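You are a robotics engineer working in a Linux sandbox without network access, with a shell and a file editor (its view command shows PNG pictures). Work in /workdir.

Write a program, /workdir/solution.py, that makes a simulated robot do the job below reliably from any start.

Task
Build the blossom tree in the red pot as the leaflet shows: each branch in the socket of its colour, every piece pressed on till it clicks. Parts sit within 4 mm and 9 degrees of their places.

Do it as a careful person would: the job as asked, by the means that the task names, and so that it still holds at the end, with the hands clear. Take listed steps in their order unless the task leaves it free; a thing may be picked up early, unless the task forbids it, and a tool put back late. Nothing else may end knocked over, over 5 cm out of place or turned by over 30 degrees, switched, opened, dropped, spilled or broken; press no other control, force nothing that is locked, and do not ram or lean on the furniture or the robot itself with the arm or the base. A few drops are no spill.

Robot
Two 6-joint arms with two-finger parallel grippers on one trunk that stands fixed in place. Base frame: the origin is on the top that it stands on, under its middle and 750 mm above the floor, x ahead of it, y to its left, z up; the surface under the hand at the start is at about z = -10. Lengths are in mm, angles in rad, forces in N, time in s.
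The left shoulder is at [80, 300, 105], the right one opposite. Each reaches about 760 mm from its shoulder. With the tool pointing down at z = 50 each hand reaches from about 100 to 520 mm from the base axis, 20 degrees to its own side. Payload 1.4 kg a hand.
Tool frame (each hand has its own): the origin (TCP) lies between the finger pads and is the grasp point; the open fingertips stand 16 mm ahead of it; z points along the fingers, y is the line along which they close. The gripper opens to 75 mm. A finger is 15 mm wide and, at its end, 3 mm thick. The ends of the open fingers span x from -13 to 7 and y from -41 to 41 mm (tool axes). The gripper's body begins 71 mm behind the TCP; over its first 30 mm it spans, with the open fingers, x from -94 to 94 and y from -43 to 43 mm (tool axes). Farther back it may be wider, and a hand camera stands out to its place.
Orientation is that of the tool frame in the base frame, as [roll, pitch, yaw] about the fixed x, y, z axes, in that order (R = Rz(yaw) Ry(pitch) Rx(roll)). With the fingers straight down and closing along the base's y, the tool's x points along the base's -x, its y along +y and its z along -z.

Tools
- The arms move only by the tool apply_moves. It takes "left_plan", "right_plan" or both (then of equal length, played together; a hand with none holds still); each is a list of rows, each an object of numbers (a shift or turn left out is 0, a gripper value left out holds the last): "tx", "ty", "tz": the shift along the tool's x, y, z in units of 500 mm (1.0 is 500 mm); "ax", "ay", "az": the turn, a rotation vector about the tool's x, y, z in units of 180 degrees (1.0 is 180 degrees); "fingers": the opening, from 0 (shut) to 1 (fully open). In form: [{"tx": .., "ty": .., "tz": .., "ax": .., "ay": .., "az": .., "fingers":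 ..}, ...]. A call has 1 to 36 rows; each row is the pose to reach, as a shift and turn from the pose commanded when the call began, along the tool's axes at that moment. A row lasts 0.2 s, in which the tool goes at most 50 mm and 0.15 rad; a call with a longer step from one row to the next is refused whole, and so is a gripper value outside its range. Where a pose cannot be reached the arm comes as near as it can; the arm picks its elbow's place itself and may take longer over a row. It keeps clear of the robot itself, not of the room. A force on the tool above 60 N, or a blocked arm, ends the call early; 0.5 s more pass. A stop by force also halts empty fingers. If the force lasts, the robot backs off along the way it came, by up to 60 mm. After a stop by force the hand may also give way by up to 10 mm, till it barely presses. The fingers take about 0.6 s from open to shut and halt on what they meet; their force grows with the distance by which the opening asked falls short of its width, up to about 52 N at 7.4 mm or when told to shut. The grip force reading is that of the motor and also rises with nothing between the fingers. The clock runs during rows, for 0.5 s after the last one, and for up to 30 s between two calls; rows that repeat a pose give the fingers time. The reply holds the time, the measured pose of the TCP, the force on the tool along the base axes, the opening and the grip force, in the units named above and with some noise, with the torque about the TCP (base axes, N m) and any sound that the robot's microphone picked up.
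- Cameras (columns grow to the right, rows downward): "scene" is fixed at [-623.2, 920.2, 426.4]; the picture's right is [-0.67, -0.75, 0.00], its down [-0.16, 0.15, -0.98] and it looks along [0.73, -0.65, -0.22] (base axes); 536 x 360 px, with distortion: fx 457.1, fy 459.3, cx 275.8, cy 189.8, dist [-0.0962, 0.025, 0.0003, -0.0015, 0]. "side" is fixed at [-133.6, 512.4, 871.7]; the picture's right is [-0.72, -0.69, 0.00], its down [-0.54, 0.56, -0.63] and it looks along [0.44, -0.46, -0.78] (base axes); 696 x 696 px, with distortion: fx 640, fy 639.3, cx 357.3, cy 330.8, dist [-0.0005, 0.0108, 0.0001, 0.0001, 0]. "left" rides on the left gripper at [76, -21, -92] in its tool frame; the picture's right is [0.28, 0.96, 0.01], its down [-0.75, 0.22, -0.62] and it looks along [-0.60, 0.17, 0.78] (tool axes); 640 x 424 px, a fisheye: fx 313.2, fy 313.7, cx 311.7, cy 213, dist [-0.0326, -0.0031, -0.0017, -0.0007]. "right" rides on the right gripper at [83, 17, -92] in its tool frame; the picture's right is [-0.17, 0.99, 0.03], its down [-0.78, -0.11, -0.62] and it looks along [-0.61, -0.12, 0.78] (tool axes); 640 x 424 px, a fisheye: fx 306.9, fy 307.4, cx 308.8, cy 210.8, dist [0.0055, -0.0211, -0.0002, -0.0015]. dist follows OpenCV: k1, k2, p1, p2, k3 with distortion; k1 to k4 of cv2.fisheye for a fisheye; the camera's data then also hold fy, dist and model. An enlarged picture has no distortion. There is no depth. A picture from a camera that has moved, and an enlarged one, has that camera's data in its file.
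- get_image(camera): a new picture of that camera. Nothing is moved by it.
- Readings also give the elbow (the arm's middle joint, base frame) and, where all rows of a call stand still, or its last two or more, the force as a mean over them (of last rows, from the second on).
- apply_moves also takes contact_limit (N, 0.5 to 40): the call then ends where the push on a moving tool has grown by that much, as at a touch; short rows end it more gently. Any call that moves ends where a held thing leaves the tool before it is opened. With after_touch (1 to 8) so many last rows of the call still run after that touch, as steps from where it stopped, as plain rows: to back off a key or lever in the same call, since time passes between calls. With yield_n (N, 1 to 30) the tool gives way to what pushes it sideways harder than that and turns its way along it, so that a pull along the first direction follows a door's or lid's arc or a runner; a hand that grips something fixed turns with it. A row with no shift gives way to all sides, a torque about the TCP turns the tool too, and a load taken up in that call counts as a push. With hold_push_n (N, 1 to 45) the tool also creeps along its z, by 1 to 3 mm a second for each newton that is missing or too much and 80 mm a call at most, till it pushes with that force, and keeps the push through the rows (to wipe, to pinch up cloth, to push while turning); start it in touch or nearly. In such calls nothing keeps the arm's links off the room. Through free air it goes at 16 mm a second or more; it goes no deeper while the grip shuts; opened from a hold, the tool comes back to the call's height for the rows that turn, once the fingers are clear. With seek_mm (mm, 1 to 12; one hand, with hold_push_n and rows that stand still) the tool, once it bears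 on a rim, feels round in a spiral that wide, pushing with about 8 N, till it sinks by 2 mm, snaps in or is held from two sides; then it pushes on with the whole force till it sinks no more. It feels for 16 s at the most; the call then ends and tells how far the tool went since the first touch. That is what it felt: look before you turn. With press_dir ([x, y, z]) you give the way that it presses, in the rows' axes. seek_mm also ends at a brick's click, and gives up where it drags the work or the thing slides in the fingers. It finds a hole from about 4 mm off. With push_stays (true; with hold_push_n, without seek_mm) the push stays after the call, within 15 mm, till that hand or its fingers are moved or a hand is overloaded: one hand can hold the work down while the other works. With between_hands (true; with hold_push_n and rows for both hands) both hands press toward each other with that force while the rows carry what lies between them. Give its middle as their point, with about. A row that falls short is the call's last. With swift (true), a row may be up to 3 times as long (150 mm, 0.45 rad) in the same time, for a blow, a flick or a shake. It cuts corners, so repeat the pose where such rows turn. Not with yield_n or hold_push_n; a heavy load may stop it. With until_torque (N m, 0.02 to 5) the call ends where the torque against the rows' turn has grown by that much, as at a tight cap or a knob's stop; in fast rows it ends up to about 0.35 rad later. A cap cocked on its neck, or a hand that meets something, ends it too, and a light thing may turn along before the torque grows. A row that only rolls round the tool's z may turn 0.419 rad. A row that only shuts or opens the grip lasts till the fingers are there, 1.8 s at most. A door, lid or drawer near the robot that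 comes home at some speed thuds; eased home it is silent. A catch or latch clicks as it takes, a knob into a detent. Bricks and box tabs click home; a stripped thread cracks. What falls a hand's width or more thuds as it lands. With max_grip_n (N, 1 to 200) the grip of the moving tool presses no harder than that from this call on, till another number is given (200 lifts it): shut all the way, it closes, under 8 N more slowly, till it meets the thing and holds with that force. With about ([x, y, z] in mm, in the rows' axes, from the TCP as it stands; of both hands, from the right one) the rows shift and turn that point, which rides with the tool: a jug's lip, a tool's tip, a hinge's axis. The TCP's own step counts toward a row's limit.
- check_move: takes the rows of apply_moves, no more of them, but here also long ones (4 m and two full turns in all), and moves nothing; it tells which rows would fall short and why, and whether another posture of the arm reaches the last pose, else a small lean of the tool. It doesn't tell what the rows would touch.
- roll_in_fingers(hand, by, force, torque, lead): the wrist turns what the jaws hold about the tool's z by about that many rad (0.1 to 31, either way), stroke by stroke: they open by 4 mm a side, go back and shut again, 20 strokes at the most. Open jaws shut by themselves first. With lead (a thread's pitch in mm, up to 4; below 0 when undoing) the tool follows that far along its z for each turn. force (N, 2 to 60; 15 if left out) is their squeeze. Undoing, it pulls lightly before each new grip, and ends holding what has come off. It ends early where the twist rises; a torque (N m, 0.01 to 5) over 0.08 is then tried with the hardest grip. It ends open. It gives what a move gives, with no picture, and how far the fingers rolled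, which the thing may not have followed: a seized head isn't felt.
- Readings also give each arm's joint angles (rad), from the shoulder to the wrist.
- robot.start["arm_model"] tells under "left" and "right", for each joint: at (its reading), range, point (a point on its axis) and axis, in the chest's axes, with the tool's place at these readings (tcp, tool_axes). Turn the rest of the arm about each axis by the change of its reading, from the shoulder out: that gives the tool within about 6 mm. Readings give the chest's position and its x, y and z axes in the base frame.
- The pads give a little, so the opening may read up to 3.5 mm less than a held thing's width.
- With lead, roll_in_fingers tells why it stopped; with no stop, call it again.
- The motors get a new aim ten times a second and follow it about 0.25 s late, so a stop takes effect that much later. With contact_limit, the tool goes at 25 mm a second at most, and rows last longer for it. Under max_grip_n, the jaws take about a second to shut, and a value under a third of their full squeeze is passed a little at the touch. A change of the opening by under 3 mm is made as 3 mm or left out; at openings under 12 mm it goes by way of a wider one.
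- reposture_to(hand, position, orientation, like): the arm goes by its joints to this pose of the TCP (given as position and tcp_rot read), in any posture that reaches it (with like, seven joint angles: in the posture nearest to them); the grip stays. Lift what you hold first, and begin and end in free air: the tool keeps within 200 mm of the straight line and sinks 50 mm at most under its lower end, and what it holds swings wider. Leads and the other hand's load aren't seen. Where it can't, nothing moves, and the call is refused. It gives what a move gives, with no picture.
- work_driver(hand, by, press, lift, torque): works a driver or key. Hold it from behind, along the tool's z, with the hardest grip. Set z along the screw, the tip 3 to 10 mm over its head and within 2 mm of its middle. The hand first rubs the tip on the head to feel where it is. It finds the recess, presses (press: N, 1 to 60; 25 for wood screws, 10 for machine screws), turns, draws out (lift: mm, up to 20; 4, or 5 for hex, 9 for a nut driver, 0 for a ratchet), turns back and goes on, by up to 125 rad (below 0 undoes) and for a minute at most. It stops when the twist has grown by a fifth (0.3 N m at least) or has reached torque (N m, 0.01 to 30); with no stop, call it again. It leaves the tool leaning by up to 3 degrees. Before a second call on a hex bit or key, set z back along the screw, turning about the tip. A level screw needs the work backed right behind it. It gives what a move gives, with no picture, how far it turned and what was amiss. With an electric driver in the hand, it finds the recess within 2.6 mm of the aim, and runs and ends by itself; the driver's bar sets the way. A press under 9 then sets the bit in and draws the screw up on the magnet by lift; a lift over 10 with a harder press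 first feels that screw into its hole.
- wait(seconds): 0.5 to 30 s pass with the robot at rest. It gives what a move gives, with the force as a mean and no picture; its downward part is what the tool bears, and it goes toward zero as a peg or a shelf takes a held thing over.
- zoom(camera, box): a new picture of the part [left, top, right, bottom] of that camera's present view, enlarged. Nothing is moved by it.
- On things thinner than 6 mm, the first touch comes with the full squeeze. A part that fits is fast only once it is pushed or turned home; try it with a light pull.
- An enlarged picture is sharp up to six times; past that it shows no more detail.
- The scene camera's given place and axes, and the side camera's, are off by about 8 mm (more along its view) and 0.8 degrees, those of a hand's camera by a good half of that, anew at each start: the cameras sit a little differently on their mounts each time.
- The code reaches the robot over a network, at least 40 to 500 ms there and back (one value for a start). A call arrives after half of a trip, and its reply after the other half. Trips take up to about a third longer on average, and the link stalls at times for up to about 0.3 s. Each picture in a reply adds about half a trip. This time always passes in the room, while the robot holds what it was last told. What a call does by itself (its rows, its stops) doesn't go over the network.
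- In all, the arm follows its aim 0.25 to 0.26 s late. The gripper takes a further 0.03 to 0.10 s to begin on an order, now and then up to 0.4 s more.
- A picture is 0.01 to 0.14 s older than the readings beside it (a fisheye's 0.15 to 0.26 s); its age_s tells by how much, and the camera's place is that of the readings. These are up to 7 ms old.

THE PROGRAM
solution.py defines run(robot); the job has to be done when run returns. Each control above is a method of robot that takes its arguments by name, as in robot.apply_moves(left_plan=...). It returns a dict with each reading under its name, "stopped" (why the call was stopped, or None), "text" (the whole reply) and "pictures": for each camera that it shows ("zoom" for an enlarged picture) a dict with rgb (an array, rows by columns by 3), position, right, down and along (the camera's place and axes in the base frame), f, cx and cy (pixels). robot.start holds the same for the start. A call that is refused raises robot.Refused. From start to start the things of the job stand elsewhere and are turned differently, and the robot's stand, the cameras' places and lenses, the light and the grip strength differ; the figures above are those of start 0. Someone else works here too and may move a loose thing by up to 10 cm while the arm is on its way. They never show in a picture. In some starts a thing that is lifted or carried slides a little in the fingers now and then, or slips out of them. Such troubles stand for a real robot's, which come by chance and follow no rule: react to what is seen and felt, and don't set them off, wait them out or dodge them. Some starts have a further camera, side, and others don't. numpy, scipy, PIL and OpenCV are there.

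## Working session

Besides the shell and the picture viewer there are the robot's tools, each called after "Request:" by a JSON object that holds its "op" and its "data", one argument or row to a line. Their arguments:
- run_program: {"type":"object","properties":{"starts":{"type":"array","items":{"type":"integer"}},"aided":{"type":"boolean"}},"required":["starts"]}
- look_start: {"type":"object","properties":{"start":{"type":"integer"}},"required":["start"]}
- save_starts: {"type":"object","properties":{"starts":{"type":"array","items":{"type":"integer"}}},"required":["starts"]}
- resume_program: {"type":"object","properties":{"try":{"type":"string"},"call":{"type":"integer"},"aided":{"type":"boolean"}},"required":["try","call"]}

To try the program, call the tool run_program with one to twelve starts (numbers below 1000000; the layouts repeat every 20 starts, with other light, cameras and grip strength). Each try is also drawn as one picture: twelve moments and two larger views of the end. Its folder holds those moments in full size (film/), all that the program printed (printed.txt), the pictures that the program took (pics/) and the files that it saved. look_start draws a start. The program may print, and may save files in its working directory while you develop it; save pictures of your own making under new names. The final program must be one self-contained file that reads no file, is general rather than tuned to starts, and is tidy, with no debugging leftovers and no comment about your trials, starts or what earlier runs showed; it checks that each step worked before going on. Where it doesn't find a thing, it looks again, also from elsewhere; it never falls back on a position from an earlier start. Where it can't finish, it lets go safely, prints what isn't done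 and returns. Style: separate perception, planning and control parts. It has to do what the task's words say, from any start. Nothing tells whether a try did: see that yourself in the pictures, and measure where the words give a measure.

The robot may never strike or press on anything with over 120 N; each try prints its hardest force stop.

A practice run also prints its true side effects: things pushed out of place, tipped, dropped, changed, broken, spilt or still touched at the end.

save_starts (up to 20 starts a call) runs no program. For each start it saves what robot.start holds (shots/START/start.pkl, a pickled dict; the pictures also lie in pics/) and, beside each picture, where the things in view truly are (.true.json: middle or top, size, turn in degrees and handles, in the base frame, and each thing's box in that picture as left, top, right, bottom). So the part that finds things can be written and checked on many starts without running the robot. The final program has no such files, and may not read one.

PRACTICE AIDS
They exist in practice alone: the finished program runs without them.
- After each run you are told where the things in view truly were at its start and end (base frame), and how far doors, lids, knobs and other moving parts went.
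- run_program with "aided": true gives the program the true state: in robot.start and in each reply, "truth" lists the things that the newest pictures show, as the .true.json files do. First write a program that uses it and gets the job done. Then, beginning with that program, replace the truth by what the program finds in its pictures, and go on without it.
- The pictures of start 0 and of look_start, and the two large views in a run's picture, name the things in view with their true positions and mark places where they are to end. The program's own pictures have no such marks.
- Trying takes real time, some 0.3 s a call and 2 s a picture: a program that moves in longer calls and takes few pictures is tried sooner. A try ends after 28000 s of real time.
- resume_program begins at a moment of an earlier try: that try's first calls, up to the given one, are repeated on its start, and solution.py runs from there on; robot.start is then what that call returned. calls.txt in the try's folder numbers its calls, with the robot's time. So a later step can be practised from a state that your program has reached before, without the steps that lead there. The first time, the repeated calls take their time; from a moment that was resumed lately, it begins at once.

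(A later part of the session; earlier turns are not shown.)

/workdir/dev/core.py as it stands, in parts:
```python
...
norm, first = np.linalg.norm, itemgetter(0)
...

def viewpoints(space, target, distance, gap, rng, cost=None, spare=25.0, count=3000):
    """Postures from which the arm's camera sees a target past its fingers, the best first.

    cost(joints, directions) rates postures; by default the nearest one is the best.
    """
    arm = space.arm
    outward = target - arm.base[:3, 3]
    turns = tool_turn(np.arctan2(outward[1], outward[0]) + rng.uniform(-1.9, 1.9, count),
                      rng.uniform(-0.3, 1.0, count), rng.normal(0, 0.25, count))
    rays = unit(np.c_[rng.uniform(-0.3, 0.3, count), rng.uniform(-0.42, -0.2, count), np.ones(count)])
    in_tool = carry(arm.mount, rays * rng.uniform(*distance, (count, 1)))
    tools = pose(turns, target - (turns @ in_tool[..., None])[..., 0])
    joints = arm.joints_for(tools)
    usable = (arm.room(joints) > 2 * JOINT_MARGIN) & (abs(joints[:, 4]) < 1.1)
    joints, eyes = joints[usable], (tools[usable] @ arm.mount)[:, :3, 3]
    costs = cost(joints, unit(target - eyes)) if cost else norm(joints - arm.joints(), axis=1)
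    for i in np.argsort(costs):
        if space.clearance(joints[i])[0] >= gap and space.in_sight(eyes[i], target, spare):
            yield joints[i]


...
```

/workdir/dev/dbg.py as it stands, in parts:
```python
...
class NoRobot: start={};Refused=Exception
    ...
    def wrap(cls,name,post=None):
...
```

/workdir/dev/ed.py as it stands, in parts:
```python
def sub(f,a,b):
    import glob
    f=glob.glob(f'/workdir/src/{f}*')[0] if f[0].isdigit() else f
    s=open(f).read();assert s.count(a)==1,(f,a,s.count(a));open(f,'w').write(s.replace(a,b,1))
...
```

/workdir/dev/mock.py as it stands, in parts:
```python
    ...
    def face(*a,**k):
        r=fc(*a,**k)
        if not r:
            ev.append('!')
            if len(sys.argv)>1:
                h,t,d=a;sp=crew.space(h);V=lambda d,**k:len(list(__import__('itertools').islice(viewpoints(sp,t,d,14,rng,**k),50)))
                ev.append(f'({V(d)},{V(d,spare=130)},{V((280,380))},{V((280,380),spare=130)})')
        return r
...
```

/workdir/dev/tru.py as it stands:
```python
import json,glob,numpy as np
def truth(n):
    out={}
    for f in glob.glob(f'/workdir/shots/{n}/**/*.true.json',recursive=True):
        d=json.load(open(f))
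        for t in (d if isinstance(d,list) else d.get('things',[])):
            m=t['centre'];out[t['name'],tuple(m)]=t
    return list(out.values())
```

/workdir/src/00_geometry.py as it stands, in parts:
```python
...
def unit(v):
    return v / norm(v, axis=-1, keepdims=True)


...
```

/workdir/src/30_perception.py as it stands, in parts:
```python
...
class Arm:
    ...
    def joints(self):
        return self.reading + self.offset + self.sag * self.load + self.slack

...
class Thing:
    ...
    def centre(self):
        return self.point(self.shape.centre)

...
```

```bash
cd /workdir; cat src/60_job.py src/70_fitting.py
```

```text
# ======================================================================================
# The job
# ======================================================================================

ROBOT_FIXTURES = [box((-200, -65, -50), (65, 65, 700)), box((15, -410, -50), (105, 410, 25))]
UNSEEN_GROUND = [box((130, -700, -50), (700, 900, 75)), box((310, -30, 0), (700, 270, 160)),
                 box((420, -400, 0), (800, 900, 270))]
# Where a hand goes to overlook the table: its bearing from the shoulder and its heading, degrees.
LOOKOUTS = {"left": ((-45, -45), (-15, -15), (25, 25), (5, 105)),
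            "right": ((55, 55), (25, 25), (-10, -10), (-40, 65), (50, -55))}
PARKED = {"left": (25, 25), "right": (-10, -10)}
KIT_AREA, FLOWER_AREA = ((110, 500), (-120, 620)), ((100, 540), (-540, 120))


def furniture(trunk, branches):
    """Boxes around the stand, the racks, the leaflet, the wall and the neighbouring work place."""
    leaning = pose(about(Y, 14 * DEG), (62, 0, -TRUNK_IN_STAND))
    leaflet = box((0, -580, -40), (300, 120, 300))
    around_stand = [box((-27, -38, -40), (27, 38, 0)), (leaning @ leaflet[0], leaflet[1]),
                    box((260, -900, -40), (600, 1200, 900)), box((-300, 375, -40), (300, 1200, 25)),
                    box((100, 430, -40), (300, 1200, 270))]
    parts = [(trunk, part) for part in around_stand]
    parts += [(branch, box((-19, -50, -40), (28, 50, 5))) for branch in branches]
    return [(upright(thing.pose()[:3, 3], yaw_of(thing.pose())) @ middle, half)
            for thing, (middle, half) in parts]


class Crew:
    """Both hands with what they know: moves that avoid the room, and looking at things."""

    def __init__(self, robot):
        self.belief, self.rng = Belief(), np.random.default_rng(0)
        self.belief.fixtures = ROBOT_FIXTURES + UNSEEN_GROUND
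        self.hands = [Hand(robot, self.belief, side) for side in SHOULDERS]
        self.left, self.right = self.hands

    def space(self, hand, **options):
        return Space(self.belief, hand.arm, **options)

    def go(self, hand, goals, gap=14.0, opening=None, tries=3):
        """Moves to the first of some postures that a free path leads to."""
        space = self.space(hand, opening=opening)
        for goal, _ in zip(goals, range(tries)):
            path = plan_path(space, hand.arm.joints(), goal, gap, self.rng)
            if path:
                hand.follow(path, opening)
                return True
        return False

    def face(self, hand, target, distance, gap=14.0, opening=None, **options):
        """Brings a hand's camera to where it sees a target."""
        space = self.space(hand, opening=opening)
        return self.go(hand, viewpoints(space, target, distance, gap, self.rng, **options), gap,
                       opening)

    def lookout(self, hand, bearing, heading):
        """A high posture near the shoulder from which a hand overlooks the table."""
        tool = pose(tool_turn(0, 0.16) @ about(Z, (bearing - heading) * DEG), (235, 0, 80))
        return hand.arm.offset + joints_for(upright((0, 0, 0), bearing * DEG) @ tool)

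    def other(self, hand):
        return self.left if hand is self.right else self.right

    def park(self, hand):
        goal = self.lookout(hand, *PARKED[hand.side])
        if norm(goal - hand.arm.joints()) > 0.1 and not self.go(hand, [goal]):
            raise Trouble(f"the {hand.side} hand has no free way back")

    def reach(self, hand, tool, gap=12.0, opening=None):
        if not self.go(hand, [hand.arm.joints_for(tool)], gap, opening):
            raise Trouble(f"the {hand.side} hand has no free way")

    def back_off(self, hand):
        """Draws a hand straight back if it is close to something."""
        space, tool = self.space(hand), hand.arm.pose()
        if space.clearance(hand.arm.joints())[0] < 12:
            hand.line(pose(at=way_out(space, tool)[1]) @ tool, 8.0)

    def look(self, hand, things, target=None, size=None):
        picture = hand.picture(things[0].centre() if target is None else target,
                               size or 1.25 * things[0].shape.size)
        return observe(self.belief, picture, things)


class Survey:
    """Finds the parts and calibrates the arms on them."""

    def __init__(self, crew):
        self.crew, self.belief, self.seen_from = crew, crew.belief, {}

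    def learn_camera(self, hand):
        """Draws the hand back, then finds the camera's colour cast and its place on the hand."""
        arm = hand.arm
        for lookout in ((0, 0),) + LOOKOUTS[hand.side]:
            hand.follow([arm.joints(), self.crew.lookout(hand, *lookout)], opening=30)
            arm.gains = np.ones(3)
            arm.gains = grey_gains(hand.wide_picture().rgb)
            pictures = []
            for opening in (30, FULL_OPENING):
                hand.play([hand.aim], opening)
                pictures.append(hand.picture(carry(arm.pose(), 5 * Z), opening + 45))
            if fit_mount(self.belief, pictures):
                return
        raise Trouble(f"the {hand.side} camera does not show the fingers")

    def overlook(self, hand, lookouts):
        pictures = []
        for bearing, heading in lookouts:
            self.crew.go(hand, [self.crew.lookout(hand, bearing, heading)])
            pictures.append(hand.wide_picture())
        return pictures

    def fresh_view(self, hand, target, size, distance, gap, stride=1.0):
        """A picture of a target from a posture unlike those that the hand has looked from."""
        earlier = self.seen_from.setdefault(hand.side, [hand.arm.joints()])
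        self.crew.face(hand, target, distance, gap, spare=0.75 * distance[0],
                       cost=lambda joints, _: (abs(cdist(joints, earlier).min(1) - stride)
                                               + 0.2 * norm(joints - earlier[-1], axis=1)))
        earlier.append(hand.arm.joints())
        return hand.picture(target, size)

    def find(self, hand, name, shape, colour, height, yaws, pictures, doubt=3.0, **search):
        """Adds a thing to the belief; looks again from other places till it is found."""
        belief = self.belief
        thing = belief.add(name, shape, upright((-500, 0, 0)), height)
        for aside in (0, -15, 15, -30):
            if aside:
                pictures = self.overlook(hand, np.add(LOOKOUTS[hand.side], aside))
            before, results = belief.snapshot(), []
            for _, frame in sweep(belief, pictures, shape, height, KIT_AREA, yaws, **search):
                for picture in pictures:
                    thing.stand(frame, height, doubt)
                    share = observe(belief, picture, [thing]).get(thing, 0)
                    if share and colour_share(belief, picture, thing, colour) > 0.5:
                        results.append((share * picture.share_shown(thing), belief.snapshot()))
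                    belief.restore(before)
            share, state = max(results, key=first, default=(0, None))
            if share > 0.55:
                belief.restore(state)
                hand.sync()
                return thing
        raise Trouble(f"the {name} was not found")

    def calibrate(self, hand, things, gap):
        """Learns an arm's errors from several views of some things."""
        belief, pictures = self.belief, []
        unknown = belief.cov.copy()
        for stride in (0.0, 0.5, 0.9, 1.3, 1.3, 1.3):
            target = np.mean([thing.centre() for thing in things], 0)
            pictures.append(self.fresh_view(hand, target, 270, (190, 280), gap, stride))
            observe(belief, pictures[-1], things)
        # The first updates were linearised far from the truth, so the pictures are taken in anew.
        belief.cov = unknown
        for picture in pictures:
            observe(belief, picture, things)
        self.crew.go(hand, [self.crew.lookout(hand, *LOOKOUTS[hand.side][0])], gap)

    def find_wood(self):
        """Finds the pot, the trunk and the branches, and from them the furniture around."""
        crew, belief, left = self.crew, self.belief, self.crew.left
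        for hand in crew.hands:
            self.learn_camera(hand)
        pot = self.find(left, "pot", pot_shape(), "dark", POT_HEIGHT, np.arange(-60, 61, 6) * DEG,
                        self.overlook(left, LOOKOUTS["left"][:1]), 20.0,
                        sizes=np.linspace(0.85, 1.15, 7), cell=3.0)
        self.calibrate(left, [pot], 30.0)
        pictures = self.overlook(left, LOOKOUTS["left"])
        trunk = self.find(left, "trunk", trunk_shape(), "bark", TRUNK_IN_STAND,
                          np.arange(0, 360, 6) * DEG, pictures)
        branches = {colour: self.find(left, f"{colour} branch", branch_shape(colour), colour,
                                      BRANCH_IN_RACK, np.arange(0, 360, 3) * DEG, pictures)
                    for colour in SOCKETS}
        for branch in branches.values():
            branch.loosen(0, DEG)
        for thing in [*branches.values(), trunk]:
            belief.fixtures = ROBOT_FIXTURES + furniture(trunk, branches.values())
            picture = self.fresh_view(left, thing.centre(), 1.3 * thing.shape.size, (150, 240), 30.0)
            observe(belief, picture, belief.things)
        belief.fixtures = ROBOT_FIXTURES + furniture(trunk, branches.values())
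        crew.go(left, [crew.lookout(left, 0, 0)])
        belief.fixtures.append(box((100, -600, -50), (600, 0, 40)))
        self.calibrate(crew.right, [pot, trunk], 35.0)
        belief.fixtures.pop()
        return pot, trunk, branches

    def find_flowers(self, flowers):
        """Looks for loose flowers afresh; those that are not found stay out of the belief."""
        belief, hand, missing = self.belief, self.crew.right, list(flowers)
        for aside in (0, 12, -12):
            pictures = self.overlook(hand, np.add(LOOKOUTS[hand.side], aside))
            belief.things = [thing for thing in belief.things if thing not in missing]
            height = belief.scale * (BOARD_HEIGHT + FLOWER_HEAD)
            spots = [spot for picture in pictures
                     for spot in spot_flowers(belief, picture, FLOWER_AREA, height)]
            for score, kind, place in sorted(spots, key=lambda spot: -spot[0]):
                flower = next((flower for flower in missing if flower.name == kind), None)
                if flower and score > 0.34 and self.crew.space(hand).gaps(balls_at([place], 10)) > 0:
                    flower.stand(upright(place), BOARD_HEIGHT)
                    belief.things.append(flower)
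                    missing.remove(flower)
            if not missing:
                break
class Part:
    """A place on the tree, the thing that goes there, and how that is handled."""

    def __init__(self, name, thing, holder, seat):
        self.name, self.thing, self.holder, self.nominal_seat = name, thing, holder, seat
        self.belief, self.clicked = holder.belief, False

    def seat(self):
        if self.holder is None:
            return self.nominal_seat
        return self.holder.pose() @ pose(self.nominal_seat[:3, :3],
                                         self.belief.scale * self.nominal_seat[:3, 3])

    def elsewhere(self, place):
        """The task of setting the thing down at a place in the room instead."""
        other = copy(self)
        other.holder, other.nominal_seat, other.held_forces = None, place, (1,)
        return other

    def imagine_seated(self):
        self.thing.holder, self.thing.local = self.holder, self.seat()
        if self.holder is not None:
            self.thing.local = inverse(self.holder.pose()) @ self.seat()

    def reshape(self):
        """Gives the thing the shape that it has in its present holder."""

    def offset(self):
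        return inverse(self.seat()) @ self.thing.pose()

    def height(self):
        return self.offset()[2, 3]

    def tool_at(self, height):
        """Where the hand that holds the thing has to be for it to hover over its seat."""
        return self.seat() @ pose(at=height * Z) @ inverse(self.thing.local)


class TrunkPart(Part):
    depth, nose, turns = TRUNK_PEG, -TRUNK_PEG * Z, (0,)
    opening, width, squeeze = 31, 15.3, 200
    held_forces, top, forces = (12, 19, 26, 33, 40, 48), TRUNK_FORK, (20, 28, 35, 42, 49, 56)

    def grips(self):
        return fingertips_at(self.belief.scale * np.array([-2, -3, 88]), (-90, 90), range(0, 41, 8))


class BranchPart(Part):
    depth, nose, turns = BRANCH_PEG, -BRANCH_PEG * Z, (0,)
    opening, width, squeeze = 17, 9.0, 200
    held_forces, top, forces = (), BRANCH_CUBE_TOP * Z, (12, 20, 28, 35, 42, 49, 56)

    HANDLES = {"tip": (0.57, 0.6, 0.63, 0.66, 0.7), "left": (0.35, 0.45, 0.55),
               "right": (0.35, 0.45, 0.55)}  # how far along each limb it may be gripped

    def __init__(self, colour, branch, trunk):
        super().__init__(f"{colour} branch", branch, trunk, SOCKETS[colour])
        self.colour = colour

    def grips(self):
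        """Across the limb or a twig, where the shut fingers miss the rest of the branch."""
        scale, grips = self.belief.scale, []
        balls, shut = scale * self.thing.shape.balls, hand_balls(scale * self.width, -200 * Z)
        for name, shares in self.HANDLES.items():
            curve = limb_curve(branch_knots(self.colour, name))
            for share in shares:
                point, along = scale * curve(share)[:3], unit(curve(share, 1)[:3])
                heading = np.arctan2(along[1], along[0]) / DEG
                spins = pose(about(along, np.arange(-36, 37, 9) * DEG), point)
                tools = fingertips_at((0, 0, 0), (heading, heading + 180), range(-15, 41, 5))
                tools = (spins[:, None] @ tools @ pose(at=7 * Z)).reshape(-1, 4, 4)
                grips += [t for t in tools if ball_gaps(balls, moved_balls(t, shut)).min() > -0.8]
        return np.array(grips)


class FlowerPart(Part):
    depth, nose, turns = PIN_HEIGHT, np.zeros(3), range(0, 360, 15)
    opening, width, squeeze = 44, 26.0, 10
    held_forces, top, forces = (2.5, 4, 5.5, 7, 9, 12), 19 * Z, (4, 5.5, 7, 9, 12, 16)

    def __init__(self, flower, holder, twig, pin):
        super().__init__(f"{flower.name} on the {holder.name} ({twig})", flower, holder, pose(at=pin))

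    def reshape(self):
        thing, ratio = self.thing, 1.0
        if isinstance(thing.holder, Arm):
            ratio = min(1.0, thing.holder.opening / self.belief.scale / FLOWER_WIDTH)
        thing.shape = flower_shape(thing.name, thing.local[1, :3], ratio)

    def grips(self):
        head = self.belief.scale * 16 * Z
        return fingertips_at(head, self.turns, (-9, 3, 15, 25, 35)) @ pose(at=7 * Z)


class Chooser:
    """Plans with which hand, and how, a part is gripped, placed and pressed."""

    def __init__(self, crew):
        self.crew, self.belief = crew, crew.belief

    def space(self, hand, opening):
        """The room that a hand has once the other one is out of its way."""
        return self.crew.space(hand, opening=opening, ignore=self.belief.arms)

    def rate_picking(self, hand, part, grips):
        return rate_tools(self.space(hand, part.opening), part.thing.pose() @ grips, part.depth + 6)

    def rate_placing(self, hand, part, grips=None):
        grips = part.grips() if grips is None else grips
        with self.belief.imagining():
            part.imagine_seated()
            space, tools = self.space(hand, part.opening), part.seat() @ grips
            weights = rate_pressing(space, tools, part.seat()[:3, 3], max(part.held_forces, default=0))
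            return rate_tools(space, tools, part.depth + 6, weights)

    def best_grip(self, hand, part):
        """The rating of the best grip for both picking and placing, and that grip."""
        grips, count = part.grips(), len(part.turns)
        placing = self.rate_placing(hand, part, grips).reshape(count, -1).max(0)
        ways = norm(hand.arm.joints_for(part.thing.pose() @ grips) - hand.arm.joints(), axis=1)
        ratings = self.rate_picking(hand, part, grips) * np.tile(placing, count)
        best = np.argmax(ratings * (1 - 0.1 * np.tanh(np.nan_to_num(ways))))
        return ratings[best], grips[best]

    def turn_seat(self, hand, part):
        """Turns a round part's seat to suit the hand that holds its thing; gives the rating."""
        turned = upright((0, 0, 0), np.array(part.turns) * DEG)
        grips = turned @ inverse(part.thing.local)
        bends = norm(hand.arm.joints_for(part.seat() @ grips)[:, 4:], axis=1)
        ratings = self.rate_placing(hand, part, grips) * (1 - 0.1 * np.nan_to_num(bends))
        part.nominal_seat = part.nominal_seat @ turned[ratings.argmax()]
        return ratings.max()

    def best_press(self, hands, points, force):
        """The hand and the tool pose that are best for pressing on one of some points."""
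        options = [(rating, hand, tool, point) for hand in hands for point in points
                   for tool, rating in zip(*rate_presses(self.space(hand, 0), point, force)) if rating]
        for _, hand, tool, point in sorted(options, key=lambda option: -option[0])[:30]:
            joints = hand.arm.joints_for(tool)
            if hand.can_aim_at(joints + strain(hand.arm, joints, point, -force * Z)):
                return hand, tool
        raise Trouble("there is no room to press")

    def ease(self, parts):
        """How much room there is for the hardest step with some parts; from 1 up it is ample."""
        hands, least = self.crew.hands, np.inf
        with self.belief.imagining():
            for part in parts:
                if isinstance(part, FlowerPart):
                    rating = 3 * max(self.rate_placing(hand, part).max() for hand in hands)
                    part.imagine_seated()
                else:
                    rating = 18 * max(self.best_grip(hand, part)[0] for hand in hands)
                    part.imagine_seated()
                    load = part.thing.point(part.top), part.forces[-1]
                    rating = min(rating, 10 * max(rate_presses(self.space(hand, 0), *load)[1].max()
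                                                  for hand in hands))
                least = min(least, rating)
        return least


class Fitter:
    """Picks up parts, puts them on their seats and presses them home."""

    def __init__(self, crew, chooser):
        self.crew, self.belief, self.chooser = crew, crew.belief, chooser

    def see(self, hand, part, shift, spin):
        """Looks at a part's thing, which may have moved a little; tells whether it is there."""
        thing = part.thing
        part.reshape()
        thing.loosen(shift, spin, hand.arm.pose() if thing.holder is hand.arm else None)
        picture = hand.picture(thing.centre(), 1.25 * thing.shape.size + 20)
        if len(part.turns) > 1 and not thing.turn_known:
            guesses = thing.local @ upright((0, 0, 0), np.arange(0, 72, 12) * DEG)
            thing.turn_known = locate(self.belief, picture, thing, guesses, 8.0) > 0
            return thing.turn_known
        return thing in observe(self.belief, picture, [thing])

    def pick(self, hand, part):
        crew, thing, arm = self.crew, part.thing, hand.arm
        crew.park(crew.other(hand))
        for share in (1.0, 0.45):
            rating, grip = self.chooser.best_grip(hand, part)
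            if rating <= 0:
                raise Trouble(f"there is no room to grip the {thing.name}")
            _, way = way_out(crew.space(hand, opening=part.opening), thing.pose() @ grip, 2.0)
            hover = pose(at=way) @ thing.pose() @ grip
            if share == 1 or rows_needed(arm.pose(), hover) > 0.7:
                crew.reach(hand, hover, opening=part.opening)
            if share < 1:
                hand.line(pose(at=share * way) @ thing.pose() @ grip)
            if not self.see(hand, part, [0.5, 0.5, 0.2], 0.5 * DEG):
                raise Trouble(f"the {thing.name} is not where it was")
        hand.line(thing.pose() @ grip)
        hand.settle(thing.pose() @ grip, FINGERTIP, 1.2)
        hand.grip(0, part.squeeze)
        if abs(arm.opening - self.belief.scale * part.width) > 6:
            raise Trouble(f"the fingers missed the {thing.name}")
        thing.taken_from = thing.pose()
        thing.hand_to(arm)
        hand.line(raised(arm.pose(), part.depth + 8))
        if not self.see(hand, part, 1.0, 3 * DEG):
            raise Trouble(f"the {thing.name} is not in the hand")

    def watch(self, hands, part):
        """Measures a thing against its seat."""
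        thing, seat, seen, tree = part.thing, part.seat()[:3, 3], {None}, []
        if part.holder:
            pot = part.holder.root()
            pot.loosen([0.3, 0.3, 0], [0, 0, 0.2 * DEG])
            tree = [t for t in self.belief.things if t.root() is pot and t is not thing]
        part.reshape()
        for hand in hands if tree else hands[:1]:
            seen.update(self.crew.look(hand, [thing] + tree, (seat + thing.centre()) / 2,
                                       thing.shape.size + 50))
        for wanted in (thing, part.holder):
            if wanted not in seen:
                raise Trouble(f"the {wanted.name} is not where it should be")

    def bring(self, hand, part):
        """Carries a thing to above its seat and brings the other hand's camera to watch it."""
        crew, helper = self.crew, self.crew.other(hand)
        if self.chooser.turn_seat(hand, part) <= 0:
            raise Trouble(f"the {part.thing.name} cannot be placed as it is held")
        crew.park(helper)
        crew.reach(hand, part.tool_at(part.depth + 9), 10.0)
        if part.holder:
            target = part.seat()[:3, 3] + part.depth * Z
            own = unit(target - hand.arm.camera()[:3, 3])
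            crew.face(helper, target, (140, 280), cost=lambda joints, directions: (
                abs(directions @ own) + 0.15 * norm(joints - helper.arm.joints(), axis=1)))

    def insert(self, hand, part):
        """Feels a hovering thing onto its seat, and presses it on if its grip allows that."""
        thing, depth = part.thing, self.belief.scale * part.depth
        hands, hand.heard = [hand, self.crew.other(hand)], ""
        thing.loosen([2.5, 0.4, 2.5], np.array([2, 4, 2]) * DEG, hand.arm.pose())
        self.watch(hands, part)
        for radius in (1.5, 2.0, 2.5):
            hand.line(part.tool_at(depth + 4))
            thing.loosen(0.3, 0.7 * DEG, hand.arm.pose())
            self.watch(hands, part)
            hand.settle(part.tool_at(depth + 3), carry(thing.local, self.belief.scale * part.nose), 1.0)
            hand.feel_down(part.tool_at(depth + 1.5), part.tool_at(depth - 6), radius)
            if part.height() < depth - 3.2:
                hand.line(part.tool_at(0.5), 3.0, free=False)
                if part.height() < 4:
                    part.clicked = hand.clicked() or hand.press(part.seat()[:3, 3], part.held_forces)
                    return
        raise Trouble(f"the {part.name} does not go on")

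    def release(self, hand, part):
        part.thing.hand_to(part.holder)
        part.reshape()
        hand.grip(part.opening)
        self.crew.back_off(hand)
        self.check_seated([hand, self.crew.other(hand)], part)

    def check_seated(self, hands, part):
        part.thing.loosen(1.0, 2 * DEG)
        self.watch(hands, part)
        offset = part.offset()
        if part.holder and (norm(offset[:3, 3]) > 3.5 or lean_of(offset) > 8 * DEG):
            raise Trouble(f"the {part.name} does not sit right")

    def push_home(self, part):
        """Presses a thing on with the shut fingers of the hand that is best placed for it."""
        crew, thing, planned = self.crew, part.thing, part.thing.point(part.top)
        hand, planned_tool = self.chooser.best_press(crew.hands, [planned], part.forces[-1])

        def tool(height):
            return pose(at=thing.point(part.top) - planned + height * Z) @ planned_tool

        crew.park(crew.other(hand))
        _, way = way_out(crew.space(hand, opening=0), tool(8))
        crew.reach(hand, pose(at=way) @ tool(8), 10.0, opening=0)
        hand.line(tool(8))
        self.watch([hand], part)
        hand.settle(tool(3), FINGERTIP)
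        hand.line(tool(-0.5), 2.0, free=False)
        part.clicked = hand.press(thing.point(part.top), part.forces)
        hand.line(tool(8), free=False)
        crew.back_off(hand)
        self.check_seated([hand], part)
```

```bash
cd /workdir; cat src/80_run.py; cat dev/dbg.py dev/mock.py dev/e6.py dev/ed.py dev/build.py dev/lg.sh
```

```text
# The leaflet's order, and what goes on each twig.
BRANCH_ORDER = ("blue", "red", "green", "white")
FLOWER_ORDER = ("red", "blue", "white", "green")
TWIG_FLOWERS = {"right": "sprig", "left": "blossom", "tip": "blossom"}
FLOWER_CORNERS = {"left": SHOULDERS["left"], "right": SHOULDERS["right"] + [70, -70, 0]}
ATTEMPTS = 6


class Builder:
    """Works through the leaflet, and sorts things out when a step goes wrong."""

    def __init__(self, robot):
        self.crew = Crew(robot)
        self.belief, self.survey, self.chooser = self.crew.belief, Survey(self.crew), Chooser(self.crew)
        self.fitter = Fitter(self.crew, self.chooser)
        self.pot, self.flowers, self.todo, self.board = None, [], [], []

    def take_stock(self):
        self.pot, trunk, branches = self.survey.find_wood()
        pins = [(kind, branches[colour], twig, branch_pin(colour, twig))
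                for colour in FLOWER_ORDER for twig, kind in TWIG_FLOWERS.items()]
        pins += [("blossom", trunk, twig, CROWN_PINS[twig]) for twig in ("right", "left")]
        self.flowers = [Thing(self.belief, kind, flower_shape(kind)) for kind, *_ in pins]
        self.todo = [TrunkPart("trunk", trunk, self.pot, np.eye(4))]
        self.todo += [BranchPart(colour, branches[colour], trunk) for colour in BRANCH_ORDER]
        self.todo += [FlowerPart(flower, *pin[1:]) for flower, pin in zip(self.flowers, pins)]
        self.survey.find_flowers(self.flowers)
        self.board = [flower.centre() for flower in self.loose_flowers()]

    def loose_flowers(self):
        return [f for f in self.flowers if f.holder is None and f in self.belief.things]

    def holding(self, part):
        return next((hand for hand in self.crew.hands if part.thing.holder is hand.arm), None)

    def turn_tree(self, hand):
        """Turns the pot a little by the trunk, if the work would else be too cramped."""
        pot, options = self.pot, []
        space = self.crew.space(hand, ignore=[pot])
        for angle in np.array([0, -12, -22, 12, 22]) * DEG:
            spins = pot.pose() @ upright((0, 0, 0), np.linspace(0, angle, 13)) @ inverse(pot.pose())
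            if space.clearance(hand.arm.joints_for(spins @ hand.arm.pose())).min() > 3:
                with self.belief.imagining():
                    pot.local = spins[-1] @ pot.local
                    self.todo[0].imagine_seated()
                    options.append((self.chooser.ease(self.todo[1:]) - abs(angle), angle, spins))
                if options[-1][0] + abs(angle) >= 1:
                    break
        _, angle, spins = max(options, key=first, default=(0, 0, None))
        if angle:
            pot.hand_to(hand.arm)
            try:
                hand.creep(spins @ hand.arm.pose(), free=False)
                hand.line(hand.arm.pose(), free=False)
            finally:
                pot.stand(upright(pot.pose()[:3, 3], yaw_of(pot.pose())), POT_HEIGHT, 1.5, 2 * DEG)

    def best_flower(self, hand, part):
        """The rating of a hand's grip on a loose flower that suits a part, and that flower.

        The left hand reaches few of them, so the right one begins with those at its own foot.
        """
        trial, best = copy(part), (0.0, None)
        flowers = [flower for flower in self.loose_flowers() if flower.name == part.thing.name]
        for trial.thing in sorted(flowers, key=lambda f: norm(f.centre() - FLOWER_CORNERS[hand.side])):
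            rating = self.chooser.best_grip(hand, trial)[0]
            best = max(best, (rating, trial.thing), key=first)
            if rating > 0.35:
                break
        return best

    def take_flower(self, part, flower):
        """Makes a loose flower that of a part, in exchange for the one that was meant for it."""
        if flower is None:
            raise Trouble(f"no {part.thing.name} lies in reach")
        next(other for other in self.todo if other.thing is flower).thing = part.thing
        part.thing = flower

    def free_place(self, part):
        """A bare place on the table where both hands can handle a part's thing."""
        places = np.array([[x, y, self.belief.table] for x in range(120, 460, 30)
                           for y in range(-200, 300, 30)])
        room = np.minimum(self.chooser.space(self.crew.left, 0).gaps(balls_at(places + 40 * Z, 0)),
                          cdist(places, self.board).min(1) - 70)
        best = (0.0, None)
        for place in sorted(places[room > 35], key=lambda place: norm(place - 280 * X)):
            rating = min(self.chooser.rate_placing(hand, part.elsewhere(upright(place))).max()
                         for hand in self.crew.hands)
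            best = max(best, (rating, upright(place)), key=first)
            if rating > 0.6:
                break
        if best[1] is None:
            raise Trouble(f"there is no place to set the {part.thing.name} down")
        return best[1]

    def set_down(self, hand, stop):
        self.fitter.bring(hand, stop)
        self.fitter.insert(hand, stop)
        self.fitter.release(hand, stop)

    def relay(self, part):
        """Stands a flower that is awkward to take on a free place of the table."""
        place = self.free_place(part)
        _, flower, hand = max(((*self.best_flower(hand, part.elsewhere(place)), hand)
                               for hand in self.crew.hands), key=first)
        self.take_flower(part, flower)
        self.fitter.pick(hand, part.elsewhere(place))
        self.set_down(hand, part.elsewhere(place))

    def fetch(self, part):
        """Gets a part's thing into a hand that can place it."""
        crew, chooser = self.crew, self.chooser
        if isinstance(part, FlowerPart):
            left, right = (chooser.rate_placing(hand, part).max() for hand in crew.hands)
            hand = crew.right if right > min(left, 0.45) else crew.left
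            rating, flower = self.best_flower(hand, part)
            if rating < 0.2 * max(left, right):
                self.relay(part)
                _, flower = self.best_flower(hand, part)
            self.take_flower(part, flower)
        else:
            left, right = (chooser.best_grip(hand, part)[0] for hand in crew.hands)
            hand = crew.right if right > 2 * left else crew.left
        self.fitter.pick(hand, part)
        return hand

    def advance(self, part):
        """Does what is left to do for a part."""
        if part.thing.holder is not part.holder:
            hand = self.holding(part) or self.fetch(part)
            if not part.clicked:
                self.fitter.bring(hand, part)
                self.fitter.insert(hand, part)
                if part.clicked and part.holder is self.pot:
                    self.turn_tree(hand)
            self.fitter.release(hand, part)
        if not part.clicked:
            self.fitter.push_home(part)
        if not part.clicked:
            raise Trouble(f"the {part.name} did not click")

    def recover(self, part):
        raise Trouble("no recovery")

    def mount(self, part):
        for attempt in range(ATTEMPTS):
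            try:
                if attempt:
                    self.recover(part)
                return self.advance(part)
            except Trouble as trouble:
                print(f"{part.name}: {trouble}")
        raise Trouble(f"the {part.name} could not be fitted")

    def build(self):
        while self.todo:
            self.mount(self.todo[0])
            self.todo.pop(0)

    def leave(self):
        for hand in self.crew.hands:
            self.crew.back_off(hand)
            self.crew.park(hand)


def run(robot):
    builder = Builder(robot)
    try:
        builder.take_stock()
        builder.build()
    except Trouble as trouble:
        print(f"Stopped: {trouble}.")
        print("Not done:", ", ".join(part.name for part in builder.todo) or "the whole tree")
    builder.leave()
from core import *
import core,pickle,time,os
np.set_printoptions(precision=2,suppress=True,linewidth=170)
def draw(belief,pic,owners=None,size=533,text='',crop=False):
    owners=owners or belief.things+belief.arms
    os_=outlines(belief,pic,owners);tc=inverse(pic.arm.camera())
    for o in os_: o.place(pic,tc)
    x0=np.zeros(2);sd=pic.size.max()
    if crop and os_:
        u=np.vstack([o.pixels for o in os_]);lo,hi=u.min(0)-15,u.max(0)+15;sd=(hi-lo).max();x0=(lo+hi)/2-sd/2
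    k=size/sd;im=cv2.warpAffine(pic.rgb[...,::-1],np.array([[k,0,-k*x0[0]],[0,k,-k*x0[1]]]),(size,size),flags=cv2.INTER_LINEAR)
    im=(255*(np.clip(im,0,255)/255)**.75).astype(np.uint8)
    for o in os_:
        r,s=find_edges(pic,o,max(2.5,.5*o.per_mm))
        for u,a,b in zip(o.pixels,r,s):
            cv2.circle(im,tuple(int(v) for v in np.round((u-x0)*k*16)),13,(255,255,0) if b>.08 and abs(a)<max(1.2,.3*o.per_mm) else (255,0,255),-1,cv2.LINE_AA,4)
    im=np.ascontiguousarray(im[::-1,::-1])
    cv2.putText(im,text,(4,14),0,.45,(0,0,0),3);cv2.putText(im,text,(4,14),0,.45,(255,255,255),1)
    return im
def sheet(ims,name='a',cols=3):
    ims=list(ims);ims+=[ims[0]*0]*(-len(ims)%cols)
    cv2.imwrite(f'/workdir/view/{name}.png',np.vstack([np.hstack(ims[i:i+cols]) for i in range(0,len(ims),cols)]))
def p6(T): return np.r_[T[:3,3],Rotation.from_matrix(T[:3,:3]).as_euler('xyz',degrees=True)]
def nm(o): return getattr(o,'name',None) or o.side
def sh(s): return ' '.join(f'{nm(o)}:{v:.2f}' for o,v in s.items())
def armstr(a): return f'{a.side} off{a.offset/DEG} sag{a.sag/DEG} base{p6(a.base)}'
class Log:
    f=None;n=0;calls=0;t0=time.time();depth=0;time=0
def log(*a):
    if Log.f is None: Log.f=open('log.txt','w')
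    print(f'[{Log.calls} {Log.time:.0f}s {time.time()-Log.t0:.0f}]',*a,file=Log.f,flush=True)
class Spy:
    def __init__(s,r): s.r=r;s.start=r.start;s.Refused=r.Refused
    def __getattr__(s,k):
        if k.startswith('__') or k=='r': raise AttributeError(k)
        def f(**kw):
            Log.calls+=1;r=getattr(s.r,k)(**kw);Log.time=r.get('time',Log.time)
            x={k:v for k,v in r.items() if not k.startswith(('left_','right_','chest','truth','text','time','pictures','left joints','right joints')) and v}
            if x and k=='apply_moves': log('REPLY',x)
            if r.get('truth'): Log.truth=r['truth']
            return r
        return f
    def __getstate__(s): return {}
def hook(job=None):
    """log every picture once, with the belief as it stands when the next robot call is made"""
    ob,lo,pi,se=core.observe,core.locate,Hand.picture,Hand.send;pend=[]
    def flush():
        for p in pend:
            B=p.arm.belief
            if hasattr(p,'txt'): cv2.imwrite(f'ov_{p.n:04d}.jpg',draw(B,p,size=640,text=f'{p.n} {p.arm.side} {p.txt}'))
        pend.clear()
    def observe(B,p,o):
        s=ob(B,p,o)
        if not Log.depth: p.txt=sh(s);log('see',p.n,p.arm.side,p.txt,'| miss' if not s else '','s=%.4f'%B.scale)
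        return s
    def locate(B,p,t,*a,**k):
        Log.depth+=1;s=lo(B,p,t,*a,**k);Log.depth-=1;p.txt=f'loc {t.name}:{s:.2f}';log('locate',p.n,p.arm.side,p.txt);return s
    def picture(s,*a,**k):
        flush();p=pi(s,*a,**k);p.n=Log.calls;pend.append(p);p.txt=''
        if getattr(Log,'keep',1):
            rgb=p.rgb;p.rgb=None;pickle.dump(p,open(f'pic_{p.n:04d}.pkl','wb'));p.rgb=rgb
        return p
    def send(s,*a,**k): flush();return se(s,*a,**k)
    core.observe=observe;core.locate=locate;Hand.picture=picture;Hand.send=send;Log.flush=flush;log('start')
def loadpic(run,n):
    import glob
    d=glob.glob(f'/workdir/runs/{run}')[0];p=pickle.load(open(f'{d}/pic_{n:04d}.pkl','rb'))
    p.rgb=cv2.GaussianBlur((cv2.imread(sorted(glob.glob(f'{d}/pics/*_zoom.png'),key=lambda f:int(f.split('/')[-1].split('_')[0]))[sorted(glob.glob(f'{d}/pic_*.pkl')).index(f'{d}/pic_{n:04d}.pkl')-len(glob.glob(f'{d}/pic_*.pkl'))])[...,::-1]*p.arm.gains).astype(np.float32),(0,0),.8);return p
def save(name,**st):
    Log.flush();pickle.dump(st,open(f'ck_{name}.pkl','wb'));log('CHECKPOINT',name,Log.calls)
def load(run,name,robot):
    st=pickle.load(open(f'/workdir/runs/{run}/ck_{name}.pkl','rb'));sp=Spy(robot)
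    for h in st['crew'].hands: h.robot=sp;h.reply=robot.start;h.__dict__.setdefault('swing',h.arm.reading[0]);h.__dict__.setdefault('drag',np.zeros(6));h.__dict__.setdefault('bias',np.zeros(6));h.__dict__.setdefault('friction',JOINT_FRICTION)
    return st
def rep(h): return f"{h.side} F{h.value('contact_force')} op{h.value('opening')} g{h.value('gripper_force')} tcp{p6(h.arm.pose())}"
def picns(r): return sorted(int(f[-8:-4]) for f in __import__('glob').glob(f'/workdir/runs/{r}/pic_*.pkl'))
class NoRobot: start={};Refused=Exception
def trace():
    import functools
    def wrap(cls,name,post=None):
        f=getattr(cls,name)
        @functools.wraps(f)
        def g(s,*a,**k):
            for x in a:
                if isinstance(x,Part): Log.part=x
            try: r=f(s,*a,**k)
            except Trouble as t: log('TROUBLE in',name,t);raise
            if post: log(name,post(s,a,k,r))
            return r
        setattr(cls,name,g)
    def off():
        p=getattr(Log,'part',None)
        if p is None or p.thing is None: return ''
        o=p6(p.offset());return f'off{o.round(1)}' if norm(o[:3])<40 else ''
    def st(h): return f"{h.side[0]} F{h.value('contact_force').round().astype(int)} op{h.value('opening')} g{h.value('gripper_force'):.0f} {off()}"
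    wrap(Hand,'line',lambda s,a,k,r:f'e{(s.arm.pose()-a[0])[:3,3].round(1)} {st(s)}')
    wrap(Hand,'feel_down',lambda s,a,k,r:st(s))
    wrap(Hand,'grip',lambda s,a,k,r:st(s))
    pl=Hand.play
    def play(s,aims,*a,**k):
        pl(s,aims,*a,**k)
        if __import__('sys')._getframe(1).f_code.co_name=='press': log(' push',s.value('contact_force').round(),s.value('opening'),off())
    Hand.play=play
    wrap(Chooser,'turn_seat',lambda s,a,k,r:f'{a[0].side} {r:.2f}')
    wrap(Chooser,'ease',lambda s,a,k,r:f'{r:.2f}')
    wrap(Chooser,'best_press',lambda s,a,k,r:f'{r[0].side}')
    wrap(Builder,'turn_tree',lambda s,a,k,r:p6(s.pot.pose()))
    wrap(Builder,'choose_flower',lambda s,a,k,r:f'{a[0].side} {r:.2f} {a[1].thing.centre().round()}')
    wrap(Survey,'find_flowers',lambda s,a,k,r:f'{sum(f in s.belief.things for f in a[0])}/{len(a[0])}')
    wrap(Fitter,'watch',lambda s,a,k,r:off())
    fc=Crew.face
    def face(s,*a,**k):
        r=fc(s,*a,**k)
        if not r: log('NOFACE')
        return r
    Crew.face=face
    for n in ('pick','bring','insert','release','push_home'): wrap(Fitter,n,lambda s,a,k,r:f'DONE {off()} clicked={Log.part.clicked} local{p6(Log.part.thing.local).round(1)}')
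    for n in ('advance','recover','relay'): wrap(Builder,n)
    mo=Builder.mount
    def mount(s,part):
        save(str(19-len(s.todo)),b=s,crew=s.crew);log('PART',19-len(s.todo),part.name);return mo(s,part)
    Builder.mount=mount
def world(n):
    old=n in (21,22,23,24,28,29,34,38)
    st=load(f'{"019" if old else "025"}_start{n}','wood',NoRobot);B=st['crew'].belief
    if old: B.fixtures.pop();st['fl']=[]
    st['trunk'].shape=trunk_shape()
    for c in st['br']: st['br'][c].shape=branch_shape(c)
    return st
def seat_it(p): s=p.seat();p.thing.holder=p.holder;p.thing.local=inverse(p.holder.pose())@s
from dbg import *
from tru import truth
import sys,io,contextlib,traceback
def job(n):
    st=world(n);crew=st['crew'];B=crew.belief;rng=np.random.default_rng(n);ev=[];t0=time.time();rows=[0]
    B.things=[t for t in B.things if t.name not in PETALS]
    def send(s,aims,opening,options):
        s.aim=aims[-1];op=s.arm.opening;rows[0]+=len(aims)+4
        if opening is not None: op=opening if opening or 'max_grip_n' not in options else b.todo[0].width
        s.arm.read(s.aim-s.bias-s.drag*s.friction,op)
    Hand.send=send;Hand.picture=lambda *a:None;Hand.can_aim_at=lambda *a:True;Hand.press=lambda s,p,f,**k:bool(f)
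    core.observe=lambda B,p,o:{x:.9 for x in o}
    def loc(B,p,t,g,*a,**k): t.move_to(g[rng.integers(min(6,len(g)))]);return .9
    core.locate=loc
    class C(Crew):
        def __new__(c,r): return crew
    core.Crew=C;b=Builder(None);core.Crew=Crew
    b.survey.find_wood=lambda:(st['pot'],st['trunk'],st['br'])
    T=truth(n-20);P=[np.array(t['centre']) for t in T if t['name'].split()[-1] in PETALS]
    from scipy.spatial import Delaunay
    lo,hi=np.min(P,0)-12,np.max(P,0)+12
    for k in range(100000):
        if len(P)==14: break
        p=rng.uniform(lo,hi)
        if norm((P-p)[:,:2],axis=1).min()>46 and norm(p[:2]-[60,-300])>115: P.append(p)
    def ff(fl):
        for f,i in zip(fl,rng.permutation(14)): f.stand(upright(P[i]),BOARD_HEIGHT);B.things.append(f)
    b.survey.find_flowers=ff
    fc=crew.face
    def face(*a,**k):
        r=fc(*a,**k)
        if not r:
            ev.append('!')
            if len(sys.argv)>1:
                h,t,d=a;sp=crew.space(h);V=lambda d,**k:len(list(__import__('itertools').islice(viewpoints(sp,t,d,14,rng,**k),50)))
                ev.append(f'({V(d)},{V(d,spare=130)},{V((280,380))},{V((280,380),spare=130)})')
        return r
    crew.face=face
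    pk=b.fitter.pick
    def pick(h,p): ev.append(h.side[0] if p.holder else '>');pk(h,p)
    b.fitter.pick=pick
    def mount(p):
        try: b.advance(p)
        except Trouble as t: ev.append(f'[{p.name}: {t} @{traceback.extract_tb(t.__traceback__)[-2].name}]');raise
    b.mount=mount
    y0=yaw_of(st['pot'].pose())
    try: b.take_stock();b.build();b.leave()
    except Trouble as t: ev.append('FAIL')
    return f'{n} turn{(yaw_of(st["pot"].pose())-y0)/DEG:.0f} '+''.join(ev)+f' {time.time()-t0:.0f}s robot {rows[0]*.2:.0f}s'
if __name__=='__main__':
    from multiprocessing import Pool
    for s in Pool(2,maxtasksperchild=1).imap(job,[int(a) for a in sys.argv[1:]] or range(20,40)): print(s,flush=True)
from dbg import *
def run(robot):
    hook();trace();core.run(Spy(robot));log('end');Log.flush()
def sub(f,a,b):
    import glob
    f=glob.glob(f'/workdir/src/{f}*')[0] if f[0].isdigit() else f
    s=open(f).read();assert s.count(a)==1,(f,a,s.count(a));open(f,'w').write(s.replace(a,b,1))
def swap(f,start,end,new):
    import glob
    f=glob.glob(f'/workdir/src/{f}*')[0] if f[0].isdigit() else f
    s=open(f).read();assert s.count(start)==1,(start,s.count(start));i=s.index(start);j=s.index(end,i+len(start)) if end else len(s);open(f,'w').write(s[:i]+new+s[j:])
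import sys,glob
src='\n\n'.join(open(f).read() for f in sorted(glob.glob('/workdir/src/*.py')))
open('/workdir/dev/core.py','w').write(src)
if len(sys.argv)>1:
    if sys.argv[1]=='final': open('/workdir/solution.py','w').write(src)
    else: open('/workdir/solution.py','w').write("import sys; sys.path.insert(0,'/workdir/dev')\n"+open(sys.argv[1]).read())
#!/bin/bash
sed 's/ tcp[^]]*]//; s/ s=.*//; s/  */ /g; s/\[ /[/g; s/ branch//g; s/^\[\([0-9]*\) [^]]*\]/\1/; s/:0\./:/g' /workdir/runs/$1/log.txt | cut -c1-${2:-130}
```

```bash
cd /workdir/dev; cat > q.py <<'E'
from ed import *
sub('70','''            crew.face(helper, target, (140, 280), cost=lambda joints, directions: (
                abs(directions @ own) + 0.15 * norm(joints - helper.arm.joints(), axis=1)))
''','''
            def cost(joints, directions):
                return abs(directions @ own) + 0.15 * norm(joints - helper.arm.joints(), axis=1)

            for farthest, spare in ((260, 25), (360, 25), (300, 60), (400, 130)):
                if crew.face(helper, target, (140, farthest), cost=cost, spare=spare):
                    break
''')
sub('dbg.py',"""wrap(Builder,'choose_flower',lambda s,a,k,r:f'{a[0].side} {r:.2f} {a[1].thing.centre().round()}')""","""wrap(Builder,'best_flower',lambda s,a,k,r:f'{a[0].side} {r[0]:.2f} {r[1] and r[1].centre().round()}')""")
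E
python3 q.py; python3 build.py e6.py; python3 mock.py 20 22 24 26
```

```text
20 turn0 lllllrrrr!(0,1,0,0)!(0,2,0,0)!(0,0,0,0)!(1,0,0,0)r!(0,0,0,0)!(0,0,0,0)!(0,0,0,0)!(0,0,0,0)lrrr!(2,28,35,50)l>l>lrr!(1,6,0,0)!(0,4,0,1) 66s robot 948s
22 turn22 lll!(0,0,50,50)llrrrr!(0,0,0,0)!(0,0,0,0)!(0,0,0,0)!(0,0,0,0)r!(0,0,0,0)!(0,0,0,0)!(0,1,0,0)!(0,0,0,0)lrlll>l>l!(1,6,19,50)r!(1,17,0,19)r!(0,4,0,0)!(0,1,0,0) 105s robot 936s
24 turn0 lllllrrrrrr!(0,0,0,0)!(0,0,0,0)!(0,0,0,0)!(0,0,0,0)rrrrrr!(1,10,2,42)rr!(0,13,0,2)!(0,17,1,7) 69s robot 883s
26 turn0 rllllrrrrrrrrrrrrrr 50s robot 877s
```

```bash
cd /workdir/dev; cat > q.py <<'E'
from ed import *
sub('70','''            for farthest, spare in ((260, 25), (360, 25), (300, 60), (400, 130)):
                if crew.face(helper, target, (140, farthest), cost=cost, spare=spare):
''','''            for farthest, spare, aside in ((260, 25, 0.4), (300, 30, 1.0), (360, 70, 1.0)):
                if crew.face(helper, target, (140, farthest), cost=cost, spare=spare, aside=aside):
''')
sub('40','cost=None, spare=25.0, count=3000):','cost=None, spare=25.0, aside=0.3, count=6000):')
sub('40','''    rays = unit(np.c_[rng.uniform(-0.3, 0.3, count), rng.uniform(-0.42, -0.2, count), np.ones(count)])
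''','''    rays = unit(rng.uniform([-aside, -0.42, 1], [aside, -0.2, 1], (count, 3)))
''')
E
python3 q.py; python3 build.py e6.py; python3 mock.py 20 22 24 21
```

```text
20 turn0 lllllrrrrr!(0,0,0,0)lrrrl>l>lrr!(0,19,0,1) 70s robot 936s
22 turn-12 lllllrrrlr!(0,0,0,0)lrrrlllrr!(0,10,0,0) 79s robot 914s
24 turn0 lllllrrrrrr!(0,0,0,0)rrrrrrrr 70s robot 860s
21 turn0 lllllrrrrrrrrrrr>lrr 66s robot 959s
```

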